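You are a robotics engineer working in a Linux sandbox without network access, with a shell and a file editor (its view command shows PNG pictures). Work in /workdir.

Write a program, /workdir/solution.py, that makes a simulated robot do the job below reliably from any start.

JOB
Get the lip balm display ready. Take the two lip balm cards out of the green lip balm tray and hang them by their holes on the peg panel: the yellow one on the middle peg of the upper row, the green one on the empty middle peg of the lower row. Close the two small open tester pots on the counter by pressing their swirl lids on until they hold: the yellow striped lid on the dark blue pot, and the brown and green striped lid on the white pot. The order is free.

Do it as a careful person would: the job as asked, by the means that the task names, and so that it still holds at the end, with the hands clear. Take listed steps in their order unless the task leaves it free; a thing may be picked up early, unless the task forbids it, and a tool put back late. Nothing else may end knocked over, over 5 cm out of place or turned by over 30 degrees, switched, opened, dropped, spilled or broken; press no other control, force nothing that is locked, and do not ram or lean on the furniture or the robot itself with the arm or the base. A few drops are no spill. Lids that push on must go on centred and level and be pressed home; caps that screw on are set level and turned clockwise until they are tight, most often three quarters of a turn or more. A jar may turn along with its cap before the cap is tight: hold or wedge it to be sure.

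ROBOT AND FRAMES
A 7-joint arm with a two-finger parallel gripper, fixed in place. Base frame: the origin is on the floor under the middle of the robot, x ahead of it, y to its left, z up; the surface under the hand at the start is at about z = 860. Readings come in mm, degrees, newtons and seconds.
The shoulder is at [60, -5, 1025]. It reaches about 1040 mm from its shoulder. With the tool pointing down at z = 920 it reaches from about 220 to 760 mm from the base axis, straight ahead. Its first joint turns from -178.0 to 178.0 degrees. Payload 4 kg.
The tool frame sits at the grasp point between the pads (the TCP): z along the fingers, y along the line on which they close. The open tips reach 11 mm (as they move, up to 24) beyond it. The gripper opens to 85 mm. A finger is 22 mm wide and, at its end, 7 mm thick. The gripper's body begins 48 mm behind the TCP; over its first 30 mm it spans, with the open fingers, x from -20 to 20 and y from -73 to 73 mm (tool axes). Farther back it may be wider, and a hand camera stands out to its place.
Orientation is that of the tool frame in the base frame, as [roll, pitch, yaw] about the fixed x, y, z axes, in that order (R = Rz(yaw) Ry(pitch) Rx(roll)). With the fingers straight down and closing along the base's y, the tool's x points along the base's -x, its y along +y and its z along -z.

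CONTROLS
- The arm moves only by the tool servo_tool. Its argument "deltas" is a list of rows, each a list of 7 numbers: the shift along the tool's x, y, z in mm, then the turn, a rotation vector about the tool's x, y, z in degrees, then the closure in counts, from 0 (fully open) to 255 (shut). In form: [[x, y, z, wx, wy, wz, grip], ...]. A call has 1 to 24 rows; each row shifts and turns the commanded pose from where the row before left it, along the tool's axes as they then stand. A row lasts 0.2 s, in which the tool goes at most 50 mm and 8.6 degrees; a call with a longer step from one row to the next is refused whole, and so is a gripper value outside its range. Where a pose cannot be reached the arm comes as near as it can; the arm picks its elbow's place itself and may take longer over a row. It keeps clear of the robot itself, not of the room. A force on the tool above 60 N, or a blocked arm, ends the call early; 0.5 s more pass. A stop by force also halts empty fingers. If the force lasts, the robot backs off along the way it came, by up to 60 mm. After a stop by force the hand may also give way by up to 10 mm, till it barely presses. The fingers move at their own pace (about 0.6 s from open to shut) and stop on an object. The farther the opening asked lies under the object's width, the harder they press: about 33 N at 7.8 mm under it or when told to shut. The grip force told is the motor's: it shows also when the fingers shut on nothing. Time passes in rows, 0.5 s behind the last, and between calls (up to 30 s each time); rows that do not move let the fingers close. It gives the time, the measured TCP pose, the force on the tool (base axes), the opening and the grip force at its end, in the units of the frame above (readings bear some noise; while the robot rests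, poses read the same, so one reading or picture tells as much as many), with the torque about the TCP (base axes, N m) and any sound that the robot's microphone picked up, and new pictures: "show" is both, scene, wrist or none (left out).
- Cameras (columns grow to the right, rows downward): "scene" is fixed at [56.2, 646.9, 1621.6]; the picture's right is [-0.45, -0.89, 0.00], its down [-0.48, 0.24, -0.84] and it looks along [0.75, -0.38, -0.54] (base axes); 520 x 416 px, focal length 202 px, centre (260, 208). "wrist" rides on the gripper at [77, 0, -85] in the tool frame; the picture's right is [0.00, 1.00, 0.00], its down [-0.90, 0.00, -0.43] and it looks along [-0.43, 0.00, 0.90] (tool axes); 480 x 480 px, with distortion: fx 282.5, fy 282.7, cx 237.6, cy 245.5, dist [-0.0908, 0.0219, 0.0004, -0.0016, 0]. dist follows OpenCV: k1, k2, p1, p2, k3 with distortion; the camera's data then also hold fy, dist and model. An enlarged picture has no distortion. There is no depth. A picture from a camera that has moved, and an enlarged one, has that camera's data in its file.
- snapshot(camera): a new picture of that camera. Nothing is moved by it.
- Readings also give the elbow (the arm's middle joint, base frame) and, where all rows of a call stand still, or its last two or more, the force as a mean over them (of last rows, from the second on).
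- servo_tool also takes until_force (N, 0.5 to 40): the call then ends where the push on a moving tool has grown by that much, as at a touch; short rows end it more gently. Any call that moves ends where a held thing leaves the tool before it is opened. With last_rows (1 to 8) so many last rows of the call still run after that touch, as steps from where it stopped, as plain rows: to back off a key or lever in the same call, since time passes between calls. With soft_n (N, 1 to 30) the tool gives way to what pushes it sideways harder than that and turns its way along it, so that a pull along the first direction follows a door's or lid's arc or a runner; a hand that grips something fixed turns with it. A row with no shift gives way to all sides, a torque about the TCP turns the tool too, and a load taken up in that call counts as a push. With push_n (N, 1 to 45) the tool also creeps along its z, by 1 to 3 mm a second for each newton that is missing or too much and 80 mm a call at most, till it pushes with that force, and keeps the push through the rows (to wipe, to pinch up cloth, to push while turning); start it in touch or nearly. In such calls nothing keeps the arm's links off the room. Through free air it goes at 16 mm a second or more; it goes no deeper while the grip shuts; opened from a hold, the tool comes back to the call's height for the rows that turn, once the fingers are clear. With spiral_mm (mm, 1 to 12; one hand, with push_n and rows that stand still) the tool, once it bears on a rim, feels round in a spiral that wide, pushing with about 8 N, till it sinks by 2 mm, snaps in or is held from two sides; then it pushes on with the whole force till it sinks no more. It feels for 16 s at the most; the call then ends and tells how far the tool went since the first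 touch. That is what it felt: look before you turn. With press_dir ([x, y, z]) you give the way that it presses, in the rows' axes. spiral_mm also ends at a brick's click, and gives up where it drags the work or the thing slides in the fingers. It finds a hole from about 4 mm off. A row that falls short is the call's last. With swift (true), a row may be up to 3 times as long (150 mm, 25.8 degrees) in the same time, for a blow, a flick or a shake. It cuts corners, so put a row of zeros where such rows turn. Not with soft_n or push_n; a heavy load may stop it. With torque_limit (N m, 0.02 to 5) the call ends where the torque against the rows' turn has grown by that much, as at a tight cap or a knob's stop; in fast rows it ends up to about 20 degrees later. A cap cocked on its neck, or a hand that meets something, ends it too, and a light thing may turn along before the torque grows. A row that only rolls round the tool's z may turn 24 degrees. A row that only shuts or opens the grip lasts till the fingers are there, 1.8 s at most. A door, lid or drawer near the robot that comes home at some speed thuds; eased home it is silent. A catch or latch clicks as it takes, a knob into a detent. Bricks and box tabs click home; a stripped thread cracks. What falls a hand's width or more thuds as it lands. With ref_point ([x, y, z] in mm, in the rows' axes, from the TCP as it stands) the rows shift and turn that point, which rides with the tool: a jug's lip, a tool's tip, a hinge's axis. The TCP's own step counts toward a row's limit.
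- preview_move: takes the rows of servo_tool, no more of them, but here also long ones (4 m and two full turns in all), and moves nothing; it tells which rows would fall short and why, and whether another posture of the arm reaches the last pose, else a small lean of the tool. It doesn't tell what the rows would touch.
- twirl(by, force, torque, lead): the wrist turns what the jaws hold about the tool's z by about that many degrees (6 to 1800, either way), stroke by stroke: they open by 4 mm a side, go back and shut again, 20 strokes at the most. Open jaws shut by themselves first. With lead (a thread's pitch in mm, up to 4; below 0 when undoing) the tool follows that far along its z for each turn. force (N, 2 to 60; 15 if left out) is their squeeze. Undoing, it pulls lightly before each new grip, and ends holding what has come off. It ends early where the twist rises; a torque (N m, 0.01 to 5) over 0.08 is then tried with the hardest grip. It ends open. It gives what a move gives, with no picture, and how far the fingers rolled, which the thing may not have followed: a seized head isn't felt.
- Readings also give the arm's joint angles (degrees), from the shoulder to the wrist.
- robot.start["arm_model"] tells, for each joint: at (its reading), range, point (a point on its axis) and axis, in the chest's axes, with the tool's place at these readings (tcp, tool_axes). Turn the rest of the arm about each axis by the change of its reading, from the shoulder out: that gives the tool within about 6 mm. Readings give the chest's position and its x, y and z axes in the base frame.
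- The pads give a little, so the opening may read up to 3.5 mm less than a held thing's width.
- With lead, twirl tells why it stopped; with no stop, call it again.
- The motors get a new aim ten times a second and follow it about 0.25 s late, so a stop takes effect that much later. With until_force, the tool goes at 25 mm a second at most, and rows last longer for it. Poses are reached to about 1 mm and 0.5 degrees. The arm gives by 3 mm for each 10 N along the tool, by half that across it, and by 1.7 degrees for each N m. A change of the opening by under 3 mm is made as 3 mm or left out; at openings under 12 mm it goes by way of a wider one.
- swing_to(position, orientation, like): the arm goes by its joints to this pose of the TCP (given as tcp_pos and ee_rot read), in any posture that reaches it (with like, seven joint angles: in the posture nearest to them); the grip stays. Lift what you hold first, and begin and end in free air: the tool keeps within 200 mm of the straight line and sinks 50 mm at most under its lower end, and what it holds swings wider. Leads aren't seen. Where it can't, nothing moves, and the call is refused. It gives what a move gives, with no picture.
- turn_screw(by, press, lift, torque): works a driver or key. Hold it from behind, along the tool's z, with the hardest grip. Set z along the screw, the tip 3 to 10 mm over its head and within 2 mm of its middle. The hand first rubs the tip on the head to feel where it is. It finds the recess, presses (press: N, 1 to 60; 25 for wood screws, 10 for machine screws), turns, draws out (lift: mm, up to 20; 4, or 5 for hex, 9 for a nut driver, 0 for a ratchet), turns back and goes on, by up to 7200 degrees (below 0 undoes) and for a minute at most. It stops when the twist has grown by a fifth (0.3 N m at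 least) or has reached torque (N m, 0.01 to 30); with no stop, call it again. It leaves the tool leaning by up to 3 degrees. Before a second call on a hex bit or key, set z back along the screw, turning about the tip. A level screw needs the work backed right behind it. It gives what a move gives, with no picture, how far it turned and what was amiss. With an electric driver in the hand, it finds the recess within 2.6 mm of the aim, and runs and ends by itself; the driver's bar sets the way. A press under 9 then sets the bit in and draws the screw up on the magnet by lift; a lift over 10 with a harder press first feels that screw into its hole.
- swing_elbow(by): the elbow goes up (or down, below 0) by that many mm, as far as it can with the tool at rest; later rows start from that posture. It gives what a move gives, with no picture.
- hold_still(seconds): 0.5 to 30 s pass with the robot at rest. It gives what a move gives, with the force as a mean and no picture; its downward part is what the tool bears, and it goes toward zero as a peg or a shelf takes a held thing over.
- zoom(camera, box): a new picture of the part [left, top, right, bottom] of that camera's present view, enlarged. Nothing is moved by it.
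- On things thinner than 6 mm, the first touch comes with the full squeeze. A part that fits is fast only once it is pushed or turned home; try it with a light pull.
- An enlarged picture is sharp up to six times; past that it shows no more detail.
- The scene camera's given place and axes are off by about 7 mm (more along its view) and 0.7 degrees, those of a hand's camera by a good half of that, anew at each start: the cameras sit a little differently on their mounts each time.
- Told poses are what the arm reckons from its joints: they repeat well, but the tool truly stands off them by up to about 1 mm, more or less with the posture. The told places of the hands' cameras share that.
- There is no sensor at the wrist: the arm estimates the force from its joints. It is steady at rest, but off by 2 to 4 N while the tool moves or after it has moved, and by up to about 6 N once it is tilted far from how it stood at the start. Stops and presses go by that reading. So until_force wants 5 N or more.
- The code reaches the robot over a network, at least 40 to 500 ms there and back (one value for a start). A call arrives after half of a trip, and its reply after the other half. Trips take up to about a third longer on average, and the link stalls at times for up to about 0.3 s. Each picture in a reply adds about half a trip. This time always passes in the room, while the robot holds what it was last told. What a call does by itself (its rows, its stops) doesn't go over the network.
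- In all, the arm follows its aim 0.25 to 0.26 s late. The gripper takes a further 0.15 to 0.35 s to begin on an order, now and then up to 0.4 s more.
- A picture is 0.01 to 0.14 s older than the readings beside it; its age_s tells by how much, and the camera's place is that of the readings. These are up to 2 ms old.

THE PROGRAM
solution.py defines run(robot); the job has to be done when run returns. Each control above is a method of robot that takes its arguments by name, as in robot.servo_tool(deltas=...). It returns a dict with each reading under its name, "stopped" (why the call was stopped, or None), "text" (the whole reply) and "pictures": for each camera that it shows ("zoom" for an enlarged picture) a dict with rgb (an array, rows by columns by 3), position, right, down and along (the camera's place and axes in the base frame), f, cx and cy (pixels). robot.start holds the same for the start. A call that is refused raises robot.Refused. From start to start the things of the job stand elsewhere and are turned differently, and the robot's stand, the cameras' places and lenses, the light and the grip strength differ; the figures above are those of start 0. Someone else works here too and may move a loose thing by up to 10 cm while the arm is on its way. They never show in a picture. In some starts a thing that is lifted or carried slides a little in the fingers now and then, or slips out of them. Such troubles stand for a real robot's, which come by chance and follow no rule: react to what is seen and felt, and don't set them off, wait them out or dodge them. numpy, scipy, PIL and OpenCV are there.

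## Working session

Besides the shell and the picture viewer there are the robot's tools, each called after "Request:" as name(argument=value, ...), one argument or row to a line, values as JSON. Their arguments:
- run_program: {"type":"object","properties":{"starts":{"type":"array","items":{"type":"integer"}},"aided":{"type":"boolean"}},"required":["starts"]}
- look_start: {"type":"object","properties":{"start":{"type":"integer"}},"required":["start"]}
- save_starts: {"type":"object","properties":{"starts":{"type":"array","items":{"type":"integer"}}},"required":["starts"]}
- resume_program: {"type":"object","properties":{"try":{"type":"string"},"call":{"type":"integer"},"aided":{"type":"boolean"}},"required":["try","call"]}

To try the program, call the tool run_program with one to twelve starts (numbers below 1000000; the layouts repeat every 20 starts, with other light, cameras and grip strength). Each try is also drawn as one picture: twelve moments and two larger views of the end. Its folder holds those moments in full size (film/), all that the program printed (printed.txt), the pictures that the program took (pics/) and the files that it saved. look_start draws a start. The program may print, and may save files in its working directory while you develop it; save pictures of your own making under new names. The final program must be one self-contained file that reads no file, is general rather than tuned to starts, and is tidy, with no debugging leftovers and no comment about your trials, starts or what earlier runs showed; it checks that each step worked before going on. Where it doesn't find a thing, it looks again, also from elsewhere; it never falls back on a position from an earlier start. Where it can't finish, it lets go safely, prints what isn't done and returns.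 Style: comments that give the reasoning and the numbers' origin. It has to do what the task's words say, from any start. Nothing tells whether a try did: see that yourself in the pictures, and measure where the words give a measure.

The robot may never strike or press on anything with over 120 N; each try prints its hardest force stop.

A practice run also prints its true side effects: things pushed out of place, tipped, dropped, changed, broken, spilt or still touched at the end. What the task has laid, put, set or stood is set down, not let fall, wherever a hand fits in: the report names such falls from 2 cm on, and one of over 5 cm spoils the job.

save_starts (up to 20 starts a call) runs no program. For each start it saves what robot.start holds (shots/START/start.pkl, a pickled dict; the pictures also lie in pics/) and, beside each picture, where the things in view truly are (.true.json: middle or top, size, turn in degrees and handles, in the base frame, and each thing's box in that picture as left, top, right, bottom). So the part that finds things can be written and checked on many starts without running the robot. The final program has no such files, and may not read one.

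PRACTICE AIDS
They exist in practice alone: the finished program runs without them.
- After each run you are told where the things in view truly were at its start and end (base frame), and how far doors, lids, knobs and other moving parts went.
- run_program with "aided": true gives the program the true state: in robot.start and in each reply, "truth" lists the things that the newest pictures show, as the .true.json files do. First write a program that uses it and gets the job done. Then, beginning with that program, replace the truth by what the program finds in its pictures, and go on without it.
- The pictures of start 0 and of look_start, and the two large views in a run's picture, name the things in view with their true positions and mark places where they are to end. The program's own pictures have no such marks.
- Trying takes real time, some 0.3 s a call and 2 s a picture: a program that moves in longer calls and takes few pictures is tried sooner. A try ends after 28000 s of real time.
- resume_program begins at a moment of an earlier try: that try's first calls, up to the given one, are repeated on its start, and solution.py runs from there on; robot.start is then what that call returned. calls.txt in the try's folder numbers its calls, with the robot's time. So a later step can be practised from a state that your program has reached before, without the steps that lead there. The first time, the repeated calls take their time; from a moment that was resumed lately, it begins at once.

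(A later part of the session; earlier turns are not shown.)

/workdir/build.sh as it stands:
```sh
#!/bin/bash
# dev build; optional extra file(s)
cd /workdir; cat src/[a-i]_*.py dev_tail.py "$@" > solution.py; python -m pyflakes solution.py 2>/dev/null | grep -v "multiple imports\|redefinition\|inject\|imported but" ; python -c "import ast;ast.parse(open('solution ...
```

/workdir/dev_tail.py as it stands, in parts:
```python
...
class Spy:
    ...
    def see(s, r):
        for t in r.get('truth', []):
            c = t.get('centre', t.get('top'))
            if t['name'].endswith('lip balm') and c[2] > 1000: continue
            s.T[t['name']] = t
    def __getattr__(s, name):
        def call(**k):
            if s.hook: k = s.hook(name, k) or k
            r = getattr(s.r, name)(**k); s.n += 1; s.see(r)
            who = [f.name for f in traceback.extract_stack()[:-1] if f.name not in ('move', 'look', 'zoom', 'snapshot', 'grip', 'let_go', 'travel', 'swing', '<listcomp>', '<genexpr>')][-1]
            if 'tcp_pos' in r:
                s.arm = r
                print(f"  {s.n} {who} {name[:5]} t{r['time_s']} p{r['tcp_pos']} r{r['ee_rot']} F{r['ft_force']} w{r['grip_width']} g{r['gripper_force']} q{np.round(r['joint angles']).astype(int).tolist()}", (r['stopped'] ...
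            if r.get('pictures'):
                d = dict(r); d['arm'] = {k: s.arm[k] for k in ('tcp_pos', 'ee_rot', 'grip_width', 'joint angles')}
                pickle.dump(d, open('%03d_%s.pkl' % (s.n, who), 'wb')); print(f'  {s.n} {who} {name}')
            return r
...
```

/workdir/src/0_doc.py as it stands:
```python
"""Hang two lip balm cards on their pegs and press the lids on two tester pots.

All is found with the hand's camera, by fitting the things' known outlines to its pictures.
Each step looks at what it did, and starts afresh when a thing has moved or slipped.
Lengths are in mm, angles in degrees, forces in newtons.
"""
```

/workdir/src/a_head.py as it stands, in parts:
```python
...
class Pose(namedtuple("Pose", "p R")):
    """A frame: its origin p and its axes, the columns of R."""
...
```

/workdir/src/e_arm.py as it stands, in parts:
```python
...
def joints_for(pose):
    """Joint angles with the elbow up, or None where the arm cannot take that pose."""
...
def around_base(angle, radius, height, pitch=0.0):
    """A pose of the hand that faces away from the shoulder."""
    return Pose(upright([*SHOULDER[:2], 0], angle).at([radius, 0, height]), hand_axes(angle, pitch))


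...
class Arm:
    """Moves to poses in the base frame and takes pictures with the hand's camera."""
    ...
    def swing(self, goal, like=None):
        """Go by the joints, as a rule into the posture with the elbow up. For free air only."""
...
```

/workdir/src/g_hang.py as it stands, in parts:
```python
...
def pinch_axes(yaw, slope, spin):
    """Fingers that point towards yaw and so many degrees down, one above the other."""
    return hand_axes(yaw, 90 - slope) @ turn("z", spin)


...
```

Request:
run_program(
  starts=[221,222,223,229,226,228],
  aided=true,
)

```text
start 221: the program ran to its end; ended at 1023 s after 457 calls; force stops 0; side effects: balm was dropped, not set down; balm was dropped, not set down; picture: runs/065_start221/film.png
truly, at the start (base frame, mm): lemon lip balm middle [435.0, 337.0, 880.0], turned -89.0 degrees; upper middle peg top [868.0, 160.0, 1360.0], turned -90.0 degrees; mint lip balm middle [435.0, 235.0, 880.0], turned -89.0 degrees; lower middle peg top [845.0, 160.0, 1180.0], turned -90.0 degrees; lemon lip balm tester middle [301.0, 195.0, 866.0], turned -24.0 degrees; mint lip balm tester middle [259.0, 38.0, 866.0], turned -40.0 degrees; price checker switch middle [456.0, -112.0, 899.0], turned to 12.0 degrees (shut -12.0, open 12.0); mint swirl lid middle [310.0, 0.0, 873.0], turned -90.0 degrees; void key middle [456.0, -190.0, 898.0], slid to -0.0 (shut 0.0, open 3.0); clear key middle [456.0, -250.0, 898.0], slid to -0.0 (shut 0.0, open 3.0); lip balm tray middle [435.0, 230.0, 890.0], turned -90.0 degrees; returns bin middle [665.0, 60.0, 902.0], turned -90.0 degrees
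truly, at the end (base frame, mm): lemon lip balm middle [832.0, 160.0, 1307.0], turned -90.0 degrees; upper middle peg top [868.0, 160.0, 1360.0], turned -90.0 degrees; mint lip balm middle [838.0, 160.0, 1127.0], turned -91.0 degrees; lower middle peg top [845.0, 160.0, 1180.0], turned -90.0 degrees; lemon lip balm tester middle [301.0, 195.0, 866.0], turned -24.0 degrees; mint lip balm tester middle [249.0, 45.0, 866.0], turned -35.0 degrees; lemon lip balm middle [910.0, 160.0, 1307.0], turned -90.0 degrees; lemon lip balm middle [864.0, 380.0, 1127.0], turned -90.0 degrees; lemon lip balm middle [910.0, 380.0, 1127.0], turned -90.0 degrees; mint lip balm middle [864.0, -60.0, 1307.0], turned -90.0 degrees; lemon lip balm middle [864.0, 380.0, 1307.0], turned -90.0 degrees; returns bin middle [648.0, 27.0, 902.0], turned -83.0 degrees; mint lip balm middle [910.0, -60.0, 1307.0], turned -90.0 degrees; lip balm tray middle [428.0, 249.0, 890.0], turned -91.0 degrees
truly, parts that move: price checker switch turns from -12 (shut) to 12 (open) degrees: 12 at the start, 12 to 12 on the way, 12 at the end; void key slides from 0 (shut) to 3 (open) mm: -0 at the start, -0 to -0 on the way, -0 at the end; clear key slides from 0 (shut) to 3 (open) mm: -0 at the start, -0 to -0 on the way, -0 at the end; label printer lid turns from 0 (shut) to 110 (open) degrees: -0 at the start, -0 to -0 on the way, -0 at the end; print key slides from 0 (shut) to 3 (open) mm: -0 at the start, -0 to -0 on the way, -0 at the end; top stock chest drawer slides from 0 (shut) to 615 (open) mm: 0 at the start, 0 to 0 on the way, 0 at the end; second stock chest drawer slides from 0 (shut) to 615 (open) mm: 0 at the start, 0 to 0 on the way, 0 at the end; left counter cupboard door turns from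 0 (shut) to 108 (open) degrees: 0 at the start, 0 to 0 on the way, 0 at the end
,   17.]), 'yaw', 26, 'tilt', 0) bin [-178. -147.]
green card: it slipped out of the fingers
LIES (array([-138.,  165.,   17.]), 'yaw', 25, 'tilt', 0) bin [-178. -147.]
RESULT green card None drops 3
 calls 455 t 1021.9

start 222: the program ran to its end; ended at 378 s after 156 calls; force stops 0; side effects: balm was dropped, not set down; picture: runs/065_start222/film.png
truly, at the start (base frame, mm): lemon lip balm middle [635.0, -158.0, 880.0], turned -134.0 degrees; upper middle peg top [727.0, -501.0, 1360.0], turned -135.0 degrees; mint lip balm middle [563.0, -231.0, 880.0], turned -134.0 degrees; lower middle peg top [711.0, -484.0, 1180.0], turned -135.0 degrees; lemon lip balm tester middle [343.0, -37.0, 866.0], turned -135.0 degrees; mint lip balm tester middle [404.0, -175.0, 866.0], turned 22.0 degrees; lemon swirl lid middle [488.0, 49.0, 873.0], turned -135.0 degrees; mint swirl lid middle [219.0, -219.0, 873.0], turned -135.0 degrees; lip balm tray middle [559.0, -234.0, 890.0], turned -135.0 degrees
truly, at the end (base frame, mm): lemon lip balm middle [540.0, -378.0, 909.0], turned -135.0 degrees; upper middle peg top [727.0, -501.0, 1360.0], turned -135.0 degrees; mint lip balm middle [563.0, -230.0, 880.0], turned -134.0 degrees; lower middle peg top [711.0, -484.0, 1180.0], turned -135.0 degrees; lemon lip balm tester middle [343.0, -37.0, 866.0], turned -135.0 degrees; mint lip balm tester middle [404.0, -175.0, 866.0], turned 22.0 degrees; lip balm tray middle [559.0, -234.0, 890.0], turned -135.0 degrees; price checker switch middle [243.0, -402.0, 899.0], turned to 12.0 degrees (shut -12.0, open 12.0); mint swirl lid middle [219.0, -219.0, 873.0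], turned -135.0 degrees; returns bin middle [602.0, -517.0, 902.0], turned -135.0 degrees; void key middle [188.0, -457.0, 898.0], slid to -0.0 (shut 0.0, open 3.0); clear key middle [146.0, -499.0, 898.0], slid to -0.0 (shut 0.0, open 3.0); mint lip balm middle [569.0, -653.0, 1307.0], turned -135.0 degrees; lemon swirl lid middle [488.0, 49.0, 873.0], turned -135.0 degrees
truly, parts that move: price checker switch turns from -12 (shut) to 12 (open) degrees: 12 at the start, 12 to 12 on the way, 12 at the end; void key slides from 0 (shut) to 3 (open) mm: -0 at the start, -0 to -0 on the way, -0 at the end; clear key slides from 0 (shut) to 3 (open) mm: -0 at the start, -0 to -0 on the way, -0 at the end
 49.]), 'yaw', 0, 'tilt', 116) bin [  -8. -103.]
LIES (array([-151.,  -50.,   49.]), 'yaw', 0, 'tilt', 116) bin [  -8. -103.]
yellow card: it was not found
RESULT yellow card it was not found drops 2
 calls 155 t 377.6

start 223: the program ran to its end; ended at 492 s after 200 calls; force stops 0; side effects: balm was dropped, not set down; picture: runs/065_start223/film.png
truly, at the start (base frame, mm): lemon lip balm middle [648.0, 337.0, 880.0], turned -89.0 degrees; upper middle peg top [918.0, 160.0, 1360.0], turned -90.0 degrees; mint lip balm middle [648.0, 235.0, 880.0], turned -89.0 degrees; lower middle peg top [895.0, 160.0, 1180.0], turned -90.0 degrees; lemon lip balm tester middle [304.0, 339.0, 866.0], turned -153.0 degrees; mint lip balm tester middle [333.0, 162.0, 866.0], turned 135.0 degrees; price checker switch middle [506.0, -112.0, 899.0], turned to 12.0 degrees (shut -12.0, open 12.0); void key middle [506.0, -190.0, 898.0], slid to -0.0 (shut 0.0, open 3.0); clear key middle [506.0, -250.0, 898.0], slid to -0.0 (shut 0.0, open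 3.0); mint swirl lid middle [360.0, 0.0, 873.0], turned -90.0 degrees; lip balm tray middle [648.0, 230.0, 890.0], turned -90.0 degrees; label printer lid middle [698.0, -450.0, 950.0], turned to -0.0 degrees (shut 0.0, open 110.0)
truly, at the end (base frame, mm): lemon lip balm middle [354.0, 180.0, 876.0], turned -141.0 degrees; upper middle peg top [918.0, 160.0, 1360.0], turned -90.0 degrees; mint lip balm middle [645.0, 233.0, 880.0], turned -90.0 degrees; lower middle peg top [895.0, 160.0, 1180.0], turned -90.0 degrees; lemon lip balm tester middle [304.0, 339.0, 866.0], turned -153.0 degrees; mint swirl lid middle [303.0, -10.0, 873.0], turned -174.0 degrees; lemon swirl lid middle [360.0, 380.0, 873.0], turned -90.0 degrees; void key middle [506.0, -190.0, 898.0], slid to -0.0 (shut 0.0, open 3.0); lip balm tray middle [648.0, 229.0, 890.0], turned -90.0 degrees
truly, parts that move: price checker switch turns from -12 (shut) to 12 (open) degrees: 12 at the start, 12 to 12 on the way, 12 at the end; void key slides from 0 (shut) to 3 (open) mm: -0 at the start, -0 to -0 on the way, -0 at the end; clear key slides from 0 (shut) to 3 (open) mm: -0 at the start, -0 to -0 on the way, -0 at the end; label printer lid turns from 0 (shut) to 110 (open) degrees: -0 at the start, -0 to -0 on the way, -0 at the end; print key slides from 0 (shut) to 3 (open) mm: -0 at the start, -0 to -0 on the way, -0 at the end
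d not get through (out of reach)
LIES (array([-497.,   -2.,   16.]), 'yaw', -50, 'tilt', 167) bin [  40. -152.]
yellow card: it still lies face down
RESULT yellow card it still lies face down drops 2
 calls 197 t 492.1

start 229: the program ran to its end; ended at 561 s after 255 calls; force stops 0; side effects: balm was dropped, not set down; picture: runs/065_start229/film.png
truly, at the start (base frame, mm): lemon lip balm middle [428.0, 337.0, 880.0], turned -89.0 degrees; upper middle peg top [868.0, 160.0, 1360.0], turned -90.0 degrees; mint lip balm middle [428.0, 235.0, 880.0], turned -89.0 degrees; lower middle peg top [845.0, 160.0, 1180.0], turned -90.0 degrees; mint lip balm tester middle [313.0, 115.0, 866.0], turned 26.0 degrees; price checker switch middle [456.0, -112.0, 899.0], turned to 12.0 degrees (shut -12.0, open 12.0); mint swirl lid middle [310.0, 0.0, 873.0], turned -90.0 degrees; void key middle [456.0, -190.0, 898.0], slid to -0.0 (shut 0.0, open 3.0); clear key middle [456.0, -250.0, 898.0], slid to -0.0 (shut 0.0, open 3.0); lip balm tray middle [428.0, 230.0, 890.0], turned -90.0 degrees; returns bin middle [658.0, 60.0, 902.0], turned -90.0 degrees
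truly, at the end (base frame, mm): lemon lip balm middle [479.0, -155.0, 919.0], turned 163.0 degrees; upper middle peg top [868.0, 160.0, 1360.0], turned -90.0 degrees; mint lip balm middle [428.0, 235.0, 880.0], turned -89.0 degrees; lower middle peg top [845.0, 160.0, 1180.0], turned -90.0 degrees; memo pad middle [649.0, 621.0, 926.0], turned -90.0 degrees; memo pad middle [662.0, 625.0, 926.0], turned -90.0 degrees; memo pad box middle [623.0, 638.0, 916.0], turned -90.0 degrees; lemon lip balm middle [864.0, 380.0, 1127.0], turned -90.0 degrees; lip balm tray middle [428.0, 230.0, 890.0], turned -90.0 degrees; lemon lip balm middle [910.0, 380.0, 1127.0], turned -90.0 degrees; pencil tin tray middle [637.0, 708.0, 1225.0], turned -90.0 degrees; heart journal middle [883.0, 624.0, 941.0], turned -90.0 degrees; lemon lip balm middle [864.0, 380.0, 1307.0], turned -90.0 degrees; heart journal middle [896.0, 621.0, 941.0], turned -90.0 degrees; heart journal middle [908.0, 618.0, 941.0], turned -90.0 degrees; returns bin middle [658.0, 60.0, 902.0], turned -90.0 degrees
truly, parts that move: price checker switch turns from -12 (shut) to 12 (open) degrees: 12 at the start, 11.9 to 12 on the way, 11.9 at the end; void key slides from 0 (shut) to 3 (open) mm: -0 at the start, -0 to -0 on the way, -0 at the end; clear key slides from 0 (shut) to 3 (open) mm: -0 at the start, -0 to -0 on the way, -0 at the end; print key slides from 0 (shut) to 3 (open) mm: -0 at the start, -0 to -0 on the way, -0 at the end; label printer lid turns from 0 (shut) to 110 (open) degrees: -0 at the start, -0 to -0 on the way, -0 at the end; second stock chest drawer slides from 0 (shut) to 615 (open) mm: 0 at the start, 0 to 0 on the way, 0 at the end; third stock chest drawer slides from 0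 (shut) to 615 (open) mm: 0 at the start, 0 to 0 on the way, 0 at the end; left counter cupboard door turns from 0 (shut) to 108 (open) degrees: 0 at the start, 0 to 0 on the way, 0 at the end
 59.]), 'yaw', 254, 'tilt', 7) bin [-142. -107.]
LIES (array([-319., -324.,   59.]), 'yaw', 254, 'tilt', 7) bin [-142. -107.]
yellow card: it was not found
RESULT yellow card it was not found drops 3
 calls 253 t 560.8

start 226: the program ran to its end; ended at 334 s after 163 calls; force stops 0; side effects: balm was dropped, not set down; picture: runs/065_start226/film.png
truly, at the start (base frame, mm): lemon lip balm middle [504.0, 337.0, 880.0], turned -89.0 degrees; upper middle peg top [918.0, 160.0, 1360.0], turned -90.0 degrees; mint lip balm middle [504.0, 235.0, 880.0], turned -89.0 degrees; lower middle peg top [895.0, 160.0, 1180.0], turned -90.0 degrees; lemon lip balm tester middle [239.0, 363.0, 866.0], turned 146.0 degrees; mint lip balm tester middle [395.0, 139.0, 866.0], turned 71.0 degrees; mint swirl lid middle [360.0, 0.0, 873.0], turned -90.0 degrees; price checker switch middle [506.0, -112.0, 899.0], turned to 12.0 degrees (shut -12.0, open 12.0); void key middle [506.0, -190.0, 898.0], slid to -0.0 (shut 0.0, open 3.0); clear key middle [506.0, -250.0, 898.0], slid to -0.0 (shut 0.0, open 3.0); lip balm tray middle [504.0, 230.0, 890.0], turned -90.0 degrees
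truly, at the end (base frame, mm): lemon lip balm middle [509.0, 339.0, 880.0], turned -88.0 degrees; upper middle peg top [918.0, 160.0, 1360.0], turned -90.0 degrees; mint lip balm middle [504.0, 235.0, 880.0], turned -89.0 degrees; lower middle peg top [895.0, 160.0, 1180.0], turned -90.0 degrees; lemon lip balm tester middle [239.0, 363.0, 866.0], turned 146.0 degrees; mint lip balm tester middle [395.0, 139.0, 866.0], turned 71.0 degrees; lip balm tray middle [504.0, 230.0, 890.0], turned -90.0 degrees; lemon swirl lid middle [360.0, 380.0, 873.0], turned -90.0 degrees; memo pad middle [660.0, 625.0, 926.0], turned -90.0 degrees; memo pad box middle [673.0, 638.0, 916.0], turned -90.0 degrees; mint swirl lid middle [360.0, 0.0, 873.0], turned -90.0 degrees; second stock chest drawer middle [544.0, 290.0, 608.0], slid to 0.0 (shut 0.0, open 615.0); returns bin middle [734.0, 60.0, 902.0], turned -90.0 degrees; sealed pencil tin middle [677.0, 621.0, 1185.0], turned -96.0 degrees
truly, parts that move: price checker switch turns from -12 (shut) to 12 (open) degrees: 12 at the start, 12 to 12 on the way, 12 at the end; void key slides from 0 (shut) to 3 (open) mm: -0 at the start, -0 to -0 on the way, -0 at the end; clear key slides from 0 (shut) to 3 (open) mm: -0 at the start, -0 to -0 on the way, -0 at the end; print key slides from 0 (shut) to 3 (open) mm: -0 at the start, -0 to -0 on the way, -0 at the end; second stock chest drawer slides from 0 (shut) to 615 (open) mm: 0 at the start, 0 to 0 on the way, 0 at the end
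pped out of the fingers
LIES (array([-116.,   33.,   17.]), 'yaw', -3, 'tilt', 0) bin [-114. -124.]
yellow card: it slipped out of the fingers
RESULT yellow card it slipped out of the fingers drops 2
 calls 163 t 334.0

start 228: the program ran to its end; ended at 519 s after 220 calls; force stops 0; side effects: tester/cap on the floor; balm was dropped, not set down; picture: runs/065_start228/film.png
truly, at the start (base frame, mm): lemon lip balm middle [641.0, -52.0, 880.0], turned -134.0 degrees; upper middle peg top [762.0, -465.0, 1360.0], turned -135.0 degrees; mint lip balm middle [569.0, -124.0, 880.0], turned -134.0 degrees; lower middle peg top [746.0, -449.0, 1180.0], turned -135.0 degrees; lemon lip balm tester middle [485.0, -31.0, 866.0], turned 176.0 degrees; mint lip balm tester middle [404.0, -120.0, 866.0], turned 96.0 degrees; lemon swirl lid middle [523.0, 85.0, 873.0], turned -135.0 degrees; mint swirl lid middle [255.0, -184.0, 873.0], turned -135.0 degrees; lip balm tray middle [566.0, -127.0, 890.0], turned -135.0 degrees
truly, at the end (base frame, mm): lemon lip balm middle [575.0, -343.0, 879.0], turned 59.0 degrees; upper middle peg top [762.0, -465.0, 1360.0], turned -135.0 degrees; mint lip balm middle [567.0, -122.0, 880.0], turned -135.0 degrees; lower middle peg top [746.0, -449.0, 1180.0], turned -135.0 degrees; lemon lip balm tester middle [485.0, -31.0, 866.0], turned 176.0 degrees; mint lip balm tester middle [404.0, -120.0, 866.0], turned 96.0 degrees; returns bin middle [584.0, -370.0, 902.0], turned -124.0 degrees; clear key middle [181.0, -464.0, 898.0], slid to -0.0 (shut 0.0, open 3.0); lip balm tray middle [563.0, -125.0, 890.0], turned -136.0 degrees; mint lip balm middle [604.0, -618.0, 1307.0], turned -135.0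 degrees
truly, parts that move: price checker switch turns from -12 (shut) to 12 (open) degrees: 12 at the start, 12 to 12 on the way, 12 at the end; void key slides from 0 (shut) to 3 (open) mm: -0 at the start, -0 to -0 on the way, -0 at the end; clear key slides from 0 (shut) to 3 (open) mm: -0 at the start, -0 to -0 on the way, -0 at the end
llow card: something was in the fingers' way
yellow card: something was in the fingers' way
yellow card: something was in the fingers' way
RESULT yellow card something was in the fingers' way drops 3
 calls 218 t 519.1
```

```bash
cd /workdir && cat > dl.sh <<'E'
for d in runs/$1_*; do echo "== $d"; grep -v '^ \|slipped out\|^DROP' $d/log.txt | sed 's/array//; s/ card//; s/bin .*//; s/[]\.,()[]//g; s/.yaw.//; s/.tilt.//; s/  */ /g; s/LIES//' | uniq | cut -c1-90 | tr '\n' '|'; echo; done
E
bash dl.sh 065
```

```text
== runs/065_start221
 -426 147 19 -2 179 | -436 186 19 -3 179 |yellow: it still lies face down| -436 186 19 -3 179 | -478 -273 17 190 0 | -129 -103 20 -43 0 |RESULT yellow None drops 3| -105 100 16 186 167 |green: the arm did not get through out of reach| -517 -187 16 238 168 |green: it was not where it had been seen| -513 -385 17 -65 0 | -20 142 16 213 167 | -163 156 16 92 167 |green: the arm did not get through stopped in row 4: the held thing left the tool; the com| -179 156 16 101 167 | -139 167 17 26 0 | -138 165 17 25 0 |RESULT green None drops 3|
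== runs/065_start222
 -57 173 16 -4 167 |yellow: it was not where it had been seen| -508 -90 17 170 0 | -151 -50 49 0 116 |yellow: it was not found|RESULT yellow it was not found drops 2|
== runs/065_start223
 -172 99 58 19 42 | -116 3 39 -20 129 |yellow: the arm did not get through out of reach| -461 -167 16 29 167 |yellow: the arm did not get through out of reach| -497 -2 16 -50 167 |yellow: it still lies face down|RESULT yellow it still lies face down drops 2|
== runs/065_start226
 -352 153 20 0 0 | -174 79 17 -1 0 | -115 35 17 -1 0 | -114 35 17 -2 0 | -116 33 17 -3 0 |
== runs/065_start228
 -93 -89 19 181 167 |yellow: the arm did not get through out of reach| -413 -134 17 67 0 | -79 -11 20 9 0 | -83 -42 19 93 167 |yellow: the arm did not get through out of reach|yellow: something was in the fingers' way| -151 -28 19 189 167 |yellow: something was in the fingers' way|RESULT yellow something was in the fingers' way drops 3|
== runs/065_start229
 -135 65 17 -4 0 | -90 205 16 -49 167 |yellow: it was not where it had been seen| -548 -325 17 173 0 | -319 -324 59 254 7 |yellow: the arm did not get through out of reach| -319 -324 59 254 7 |yellow: the arm did not get through out of reach| -319 -324 59 254 7 |yellow: it was not found|RESULT yellow it was not found drops 3|
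```

```bash
cd /workdir && f(){ sed 's/ F\[[^]]*\]//; s/ servo t[0-9.]*//; s/\.[0-9]//g; s/, /,/g; s/stopped in row/STOP/' | cut -c1-130; }; for s in 221 223 228 229; do echo == $s; grep -B5 -m1 'out of reach' runs/065_start$s/log.txt | grep -v 'not get' | f; done; echo; grep -B3 'out of reach' runs/065_start228/log.txt | tail -4 | f; echo 226; grep -B7 'slipped' runs/065_start226/log.txt | tail -8 | f
```

```text
== 221
  223 pinch p[638,298,969] r[125,0,51] w1 g17 q[60,50,20,70,45,65,-17]   
  224 pinch p[638,298,1070] r[125,0,51] w0 g17 q[59,44,19,62,44,74,-6]   
  225 rest p[401,176,1220] r[-179,-21,27] w0 g17 q[45,-6,15,84,2,80,-2]   
  226 rest swing t543 p[402,176,1219] r[-179,-22,27] w0 g17 q[29,-5,2,84,0,80,0]   
  227 approach p[404,74,1188] r[-169,13,68] w0 g17 q[28,18,19,61,0,118,59]   SHORT
== 223
  103 pinch p[707,165,976] r[115,0,37] w3 g30 q[41,55,5,66,64,76,-27]   
  104 pinch p[707,164,1143] r[115,0,37] w0 g27 q[41,46,5,52,61,86,-6]   
  105 rest p[433,94,1219] r[-179,-21,14] w0 g28 q[16,-5,2,84,0,80,0]   
  106 rest swing t248 p[433,94,1220] r[-179,-21,14] w0 g28 q[16,-5,2,84,0,80,0]   
  107 approach p[392,-2,1189] r[-168,14,58] w0 g28 q[12,16,12,64,3,118,58]   SHORT
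== 228
  46 pinch p[576,-414,941] r[153,-2,-23] w7 g29 q[-17,51,24,54,8,71,6] STOP 7: the held thing left the tool; the commanded pose is
  47 pinch p[577,-409,1059] r[156,1,-22] w0 g22 q[-23,54,22,24,6,100,15]   
  48 rest p[364,-245,1219] r[-178,-20,-38] w0 g21 q[-18,-4,21,82,0,82,0]   
  49 rest swing t109 p[361,-238,1220] r[-179,-22,-38] w0 g22 q[-35,-6,4,84,0,79,0]   
  50 approach p[314,-244,1188] r[-169,13,12] w0 g22 q[-29,18,19,61,0,118,59]   SHORT
== 229
  159 look_at snapshot
 spot [838 280 900. ] [ 0  0 -0] [-0 -0 -0] 0
 spot [927 163 870] [ 0  0 -0] [-0 -0 -1. ] 05
 spot [582.   45 876] [ 0  0 -0] [-0 -0.  -0] 09
  160 approach p[258,200,1002] r[131,-16,78] w85 g0 q[82,1,-20,141,58,65,-70]   SHORT

  149 pinch p[591,-417,900] r[-175,0,-130] w74 g0 q[-37,54,2,47,-2,74,-92]   
  150 pinch p[592,-418,972] r[-174,0,-130] w1 g22 q[-37,52,3,38,-2,85,-92]   
  151 pinch p[591,-418,1061] r[-174,0,-130] w0 g22 q[-38,61,4,3,-3,111,-92]   SHORT
yellow card: the arm did not get through (out of reach)
226
  158 pick p[487,338,891] r[-179,-0,1] w61 g0 q[31,40,-12,79,8,61,-43]   
  159 pick p[487,337,891] r[-179,-0,1] w42 g30 q[31,40,-12,79,8,61,-43]   
  160 pick p[486,337,922] r[-179,-0,1] w43 g1 q[31,38,-12,77,8,65,-42] STOP 1: the held thing left the tool; the commanded pose is
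yellow card: it slipped out of the fingers
  161 withdraw p[486,337,922] r[-179,-0,1] w54 g0 q[31,38,-12,77,8,65,-42]   
  162 withdraw p[486,336,982] r[-179,-0,1] w54 g0 q[31,35,-12,71,7,74,-42]   
  163 withdraw swing t334 p[486,336,982] r[-179,-0,1] w54 g0 q[31,35,-12,71,7,74,-42]   
RESULT yellow card it slipped out of the fingers drops 2
```

```bash
cd /workdir && cat > x16.py <<'E'
def _run(robot):
    arm=Arm(robot); out=[]
    for b,aside,spin,slope in ((-30,-60,90,30),(20,-90,90,30),(30,60,-90,30),(40,0,90,25),(0,90,-90,30)):
        for radius,z in ((350,1140),(400,1080),(450,1000)):
            arm.swing(around_base(b,385,1220,22))
            goal=Pose(around_base(b,radius,z).p,pinch_axes(b+aside,slope,spin)); q=joints_for(goal)
            if q is None: print(' R',b,aside,z,'none'); continue
            try:
                r=robot.swing_to(position=goal.p.tolist(),orientation=Rotation.from_matrix(goal.R).as_euler('xyz',degrees=True).tolist(),like=q.tolist()); arm.reply=r; arm.aim=goal
                print(' R',b,aside,z,q.round(),np.round(r['joint angles']))
            except robot.Refused as e: print(' R',b,aside,z,q.round(),str(e)[:170])
E
./build.sh x16.py
```

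```text
(no output)
```

Request:
run_program(
  starts=[218],
  aided=true,
)

```text
start 218: the program ran to its end; ended at 201 s after 28 calls; force stops 0; side effects: none; picture: runs/066_start218/film.png
truly, at the start (base frame, mm): lemon lip balm middle [649.0, 387.0, 880.0], turned -89.0 degrees; upper middle peg top [918.0, 210.0, 1360.0], turned -90.0 degrees; mint lip balm middle [649.0, 285.0, 880.0], turned -89.0 degrees; lower middle peg top [895.0, 210.0, 1180.0], turned -90.0 degrees; lemon lip balm tester middle [466.0, 361.0, 866.0], turned 179.0 degrees; mint lip balm tester middle [426.0, 95.0, 866.0], turned 44.0 degrees; price checker switch middle [506.0, -62.0, 899.0], turned to 12.0 degrees (shut -12.0, open 12.0); mint swirl lid middle [360.0, 50.0, 873.0], turned -90.0 degrees; void key middle [506.0, -140.0, 898.0], slid to -0.0 (shut 0.0, open 3.0); clear key middle [506.0, -200.0, 898.0], slid to -0.0 (shut 0.0, open 3.0)
truly, at the end (base frame, mm): lemon lip balm middle [649.0, 387.0, 880.0], turned -89.0 degrees; upper middle peg top [918.0, 210.0, 1360.0], turned -90.0 degrees; mint lip balm middle [649.0, 285.0, 880.0], turned -89.0 degrees; lower middle peg top [895.0, 210.0, 1180.0], turned -90.0 degrees; lemon lip balm tester middle [466.0, 361.0, 866.0], turned 179.0 degrees; mint lip balm tester middle [426.0, 95.0, 866.0], turned 44.0 degrees; price checker switch middle [506.0, -62.0, 899.0], turned to 12.0 degrees (shut -12.0, open 12.0); void key middle [506.0, -140.0, 898.0], slid to -0.0 (shut 0.0, open 3.0); mint swirl lid middle [360.0, 50.0, 873.0], turned -90.0 degrees; clear key middle [506.0, -200.0, 898.0], slid to -0.0 (shut 0.0, open 3.0); lip balm tray middle [649.0, 280.0, 890.0],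 turned -90.0 degrees; returns bin middle [879.0, 110.0, 902.0], turned -90.0 degrees; top stock chest drawer middle [544.0, 340.0, 744.0], slid to 0.0 (shut 0.0, open 615.0); label printer middle [660.0, -400.0, 895.0], turned -90.0 degrees; label printer lid middle [698.0, -400.0, 950.0], turned to -0.0 degrees (shut 0.0, open 110.0)
truly, parts that move: price checker switch turns from -12 (shut) to 12 (open) degrees: 12 at the start, 12 to 12 on the way, 12 at the end; void key slides from 0 (shut) to 3 (open) mm: -0 at the start, -0 to -0 on the way, -0 at the end; clear key slides from 0 (shut) to 3 (open) mm: -0 at the start, -0 to -0 on the way, -0 at the end; label printer lid turns from 0 (shut) to 110 (open) degrees: -0 at the start, -0 to -0 on the way, -0 at the end; top stock chest drawer slides from 0 (shut) to 615 (open) mm: 0 at the start, 0 to 0 on the way, 0 at the end; second stock chest drawer slides from 0 (shut) to 615 (open) mm: 0 at the start, 0 to 0 on the way, 0 at the end
 calls 28 t 200.4
```

```bash
cd /workdir && grep '^ R' runs/066*/log.txt | sed 's/\.//g; s/  */ /g' | cut -c1-220; grep -h -B3 'not where it had' runs/065_start222/log.txt runs/065_start229/log.txt | grep '^ card' | cut -c1-110;  grep -h -B14 'not where it had' runs/065_start222/log.txt runs/065_start229/log.txt | grep '^ spot\|^ grasp' | cut -c1-110
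```

```text
 R -30 -60 1140 [ 17 5 0 113 56 89 147] [ 11 6 -6 113 56 90 147]
 R -30 -60 1080 [ 11 15 0 114 60 79 141] [ 10 15 -1 114 60 80 141]
 R -30 -60 1000 [ 6 27 0 113 66 71 132] [ 6 27 -1 113 66 71 132]
 R 20 -90 1140 [ 57 21 0 92 46 107 140] [ 56 21 -3 92 47 108 139]
 R 20 -90 1080 [ 54 30 0 90 47 100 137] [ 52 30 -2 90 48 100 136]
 R 20 -90 1000 [ 51 41 0 87 48 93 133] [ 50 41 -2 86 49 94 133]
 R 30 60 1140 [ -17 5 0 113 -56 89 -147] [ -16 6 2 113 -56 89 -147]
 R 30 60 1080 [ -11 15 0 114 -60 79 -141] [ -11 15 1 114 -60 80 -141]
 R 30 60 1000 [ -6 27 0 113 -66 71 -132] [ -6 27 1 113 -66 72 -131]
 R 40 0 1140 [ 40 -32 0 143 -0 5 -90] [ 40 -32 1 143 -6 5 -84]
 R 40 0 1080 none
 R 40 0 1000 none
 R 0 90 1140 [ -37 21 0 92 -46 107 -140] [ -39 21 -2 92 -46 107 -140]
 R 0 90 1080 [ -34 30 0 90 -47 100 -137] [ -32 30 2 90 -47 101 -136]
 R 0 90 1000 [ -31 41 0 87 -48 93 -133] [ -30 40 1 87 -49 93 -132]
 card [278.9 -91.1 858.8] [-0.7  0.8  0. ] [0. 0. 1.] [0.04, 0.04, 0.02, 0.03, 0.02, 0.01, 0.02]
 card [280.3 -86.3 852.9] [-1.  -0.1 -0.1] [-0.1  0.3  0.9] [0.12, 0.12, 0.11, 0.1, 0.11, 0.14, 0.15]
 spot [278.4 -91.1 858.8] [-0.7  0.7  0. ] [0. 0. 1.] 0.96
 spot [278.4 -91.2 859.1] [-0.7  0.7  0. ] [ 0. -0.  1.] 0.98
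 spot [283.2 -91.7 859. ] [-1.  0.  0.] [0. 0. 1.] 0.97
 spot [283.3 -92.  859.2] [-1.  0.  0.] [0. 0. 1.] 0.97
```

```bash
cd /workdir && python - <<'E'
s=open('dev_tail.py').read()
s=s.replace("            r = getattr(s.r, name)(**k); s.n += 1; s.see(r)","            try: r = getattr(s.r, name)(**k)\n            except s.Refused as e: print(' REFUSED', name, str(e)[:260]); raise\n            s.n += 1; s.see(r)")
open('dev_tail.py','w').write(s)
E
f(){ sed 's/ F\[[^]]*\]//; s/ servo t[0-9.]*//; s/\.[0-9]//g; s/, /,/g; s/stopped in row/STOP/' | cut -c1-130; }; grep -B9 -m1 'not where it had' runs/065_start222/log.txt | f; grep -n -i -A1 'refus' runs/065_start221/calls.txt | head -3 | cut -c1-420;  sed -n 226,230p runs/065_start221/calls.txt | cut -c1-200
```

```text
 spot [278 -91 859] [-0  0  0. ] [ 0. -0.  1.] 08
 room 2002842120265444
  62 pick p[253,-80,1010] r[179,-27,-22] w60 g0 q[-15,-34,3,141,6,46,-7]   
  63 rest p[416,-147,1220] r[180,-21,-22] w60 g0 q[-12,-5,9,84,1,80,-1]   
  64 rest swing t146 p[415,-147,1220] r[-179,-22,-22] w60 g0 q[-20,-5,3,84,0,80,0]   
  65 approach swing t155 p[332,-126,1140] r[179,-0,131] w60 g0 q[-13,-2,12,91,0,91,157]   
  66 approach p[294,-110,937] r[179,-0,131] w60 g0 q[-13,2,13,127,-1,51,159]   
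  67 measure snapshot
 card [278 -91 858] [-0  0  0. ] [0. 0. 1.] [04,04,02,03,02,01,02]
yellow card: it was not where it had been seen
226 543.5 s swing_to
227 546.9 s servo_tool
228 548.7 s servo_tool
229 549.8 s servo_tool
230 556.1 s servo_tool
```

```bash
cd /workdir && ls && cat build.sh final.sh && wc -l src/*.py && ./build.sh >/dev/null 2>&1; diff runs/063_start218/solution.py solution.py
```

```text
aided.py
build.sh
dev.py
dev_tail.py
dl.sh
e1.py
e2.py
e3.py
exp_common.py
final.sh
kin.py
lg.sh
lib0.py
mont.py
off.py
old
pics
runs
shots
show.py
solution.py
src
st.py
start0
summ.py
t1.py
t10.py
t11.py
t12.py
t13.py
t14.py
t15.py
t16.py
t17.py
t18.py
t19.py
t2.py
t20.py
t21.py
t22.py
t23.py
t3.py
t4.py
t5.py
t6.py
t7.py
t8.py
t9.py
t_common.py
tp.py
tr.sh
u1.py
u10.py
u11.py
u12.py
u2.py
u3.py
u4.py
u5.py
u6.py
u7.py
u8.py
u9.py
v
w1.py
w2.py
x1.py
x10.py
x11.py
x12.py
x13.py
x14.py
x15.py
x16.py
x2.py
x3.py
x4.py
x5.py
x6.py
x7.py
x8.py
x9.py
xb.py
#!/bin/bash
# dev build; optional extra file(s)
cd /workdir; cat src/[a-i]_*.py dev_tail.py "$@" > solution.py; python -m pyflakes solution.py 2>/dev/null | grep -v "multiple imports\|redefinition\|inject\|imported but" ; python -c "import ast;ast.parse(open('solution.py').read())"
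#!/bin/bash
cd /workdir; cat src/0_doc.py src/[a-i]_*.py | grep -v '^\s*print(" ' > solution.py; python -m pyflakes solution.py 2>/dev/null; python -c "import ast;ast.parse(open('solution.py').read())"; wc -l solution.py
    7 src/0_doc.py
   86 src/a_head.py
  292 src/b_view.py
   91 src/c_round.py
  116 src/d_card.py
  220 src/e_arm.py
  168 src/f_station.py
  321 src/g_hang.py
  248 src/h_close.py
   39 src/i_run.py
 1588 total
755,756c755,756
<     def unwind(self):
<         """Rows let the elbow drift sideways and the wrist wind up, which costs reach."""
---
>     def raise_elbow(self):
>         """Rows let the elbow drift sideways, which costs reach."""
759,761d758
<         roll, bend = self.reply["joint angles"][4:6]
<         if abs(roll) > 100 or bend < 0:
<             self.rest()
915a913,928
>     def approach(self, goal, height=COUNTER + 130):
>         """Travel to a pose that may call for a large turn of the hand.
> 
>         Rows would wind the joints up to their stops, so that turn is made by a swing, in
>         the free air near the base.
>         """
>         arm, joints = self.arm, joints_for(goal)
>         arm.raise_elbow()
>         if joints is None or np.abs(joints - arm.reply["joint angles"])[2:].max() > 75:
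>             turned = [Pose(around_base(bearing(goal.p), radius, z).p, goal.R)
>                       for radius in range(250, 551, 50) for z in (1140, 1200, 1260)]
>             arm.rest()
>             arm.swing(min((pose for pose in turned if self.clearance(pose, 85) > 80),
>                           key=awkwardness, default=arm.aim))
>         arm.travel(goal, height)
> 
933,934c946
<                     self.arm.unwind()
<                     self.arm.travel(pose)
---
>                     self.approach(pose)
946,950c958,967
<         for name, pose in self.boxes.items():
<             pose, support = fit_outline(self.views, RIMS[name], pose, [10, 10, 0, 0, 0, 3], (14, 8, 4), 0.1)
<             print(" walls", pose.p, heading(pose.R[:, 0]), support)
<             if support > 0.45:
<                 self.boxes[name] = pose
---
>         # The boxes are light, and may have been nudged or moved.
>         for name, known in self.boxes.items():
>             for reach in (0, 102):
>                 offsets = grid(span(reach, 6), span(reach, 6), [0])
>                 pose = slide_outline(self.views, RIMS[name][::3], known, offsets, 0.4, 4.0)
>                 pose, support = fit_outline(self.views, RIMS[name], pose, [10, 10, 0, 0, 0, 3], (14, 8, 4), 0.1)
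>                 print(" walls", pose.p, heading(pose.R[:, 0]), support)
>                 if support > 0.45:
>                     self.boxes[name] = pose
>                     break
989c1006,1007
<     PINCHES = ((62.5, 20, 180, 22), (60, 43, -135, 24), (30, 45, -90, 20), (-60, 43, -45, 22))
---
>     PINCHES = ((62.5, 20, 180, 22), (60, 43, -135, 24), (30, 45, -90, 20),
>                (-25, 45, -90, 17), (-60, 43, -45, 22), (-62.5, 30, 0, 20))
1118c1136
<         arm.travel((pose * grasp.pose).backed(55))
---
>         self.station.approach((pose * grasp.pose).backed(55))
1157c1175
<                 arm.travel((spot * held.inverse()).shifted(20 * UP), COUNTER + 160)
---
>                 self.station.approach((spot * held.inverse()).shifted(20 * UP), COUNTER + 160)
1181c1199
<                     effort = 0.15 * slope + 0.03 * abs(aside) + 0.1 * (awkwardness(goal) - edge[2])
---
>                     effort = 0.15 * slope + 0.03 * abs(aside) + 0.1 * (awkwardness(goal) - edge[2] - 3 * depth)
1187c1205
<     def pinch(self, goal, opening):
---
>     def pinch(self, pose, goal, opening):
1190,1191c1208
<         arm.rest()
<         arm.travel(goal.backed(45))
---
>         self.station.approach(goal.backed(45))
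1194,1195c1211,1213
<         # The card swings into line with the pads as they shut, so the hand rises meanwhile.
<         # That swing may stop the arm, as if the card had left it.
---
>         # The card swings into line with the pads as they shut. Where that takes its far edge down,
>         # the hand rises meanwhile. The swing may stop the arm, as if the card had left it.
>         rise = np.clip(200 * goal.R[:, 2] @ pose.R[:, 2], 3, 70)
1198c1216
<             arm.move(arm.aim.shifted(70 * UP), pace=6)
---
>             arm.move(arm.aim.shifted(rise * UP), pace=rise / 12)
1206c1224
<         self.pinch(at_edge, opening)
---
>         self.pinch(pose, at_edge, opening)
1216,1217c1234
<         arm.rest()
<         arm.travel(goal.shifted(40 * UP), COUNTER + 220)
---
>         station.approach(goal.shifted(40 * UP), COUNTER + 220)
1581c1598,1600
<             r = getattr(s.r, name)(**k); s.n += 1; s.see(r)
---
>             try: r = getattr(s.r, name)(**k)
>             except s.Refused as e: print(' REFUSED', name, str(e)[:260]); raise
>             s.n += 1; s.see(r)
```

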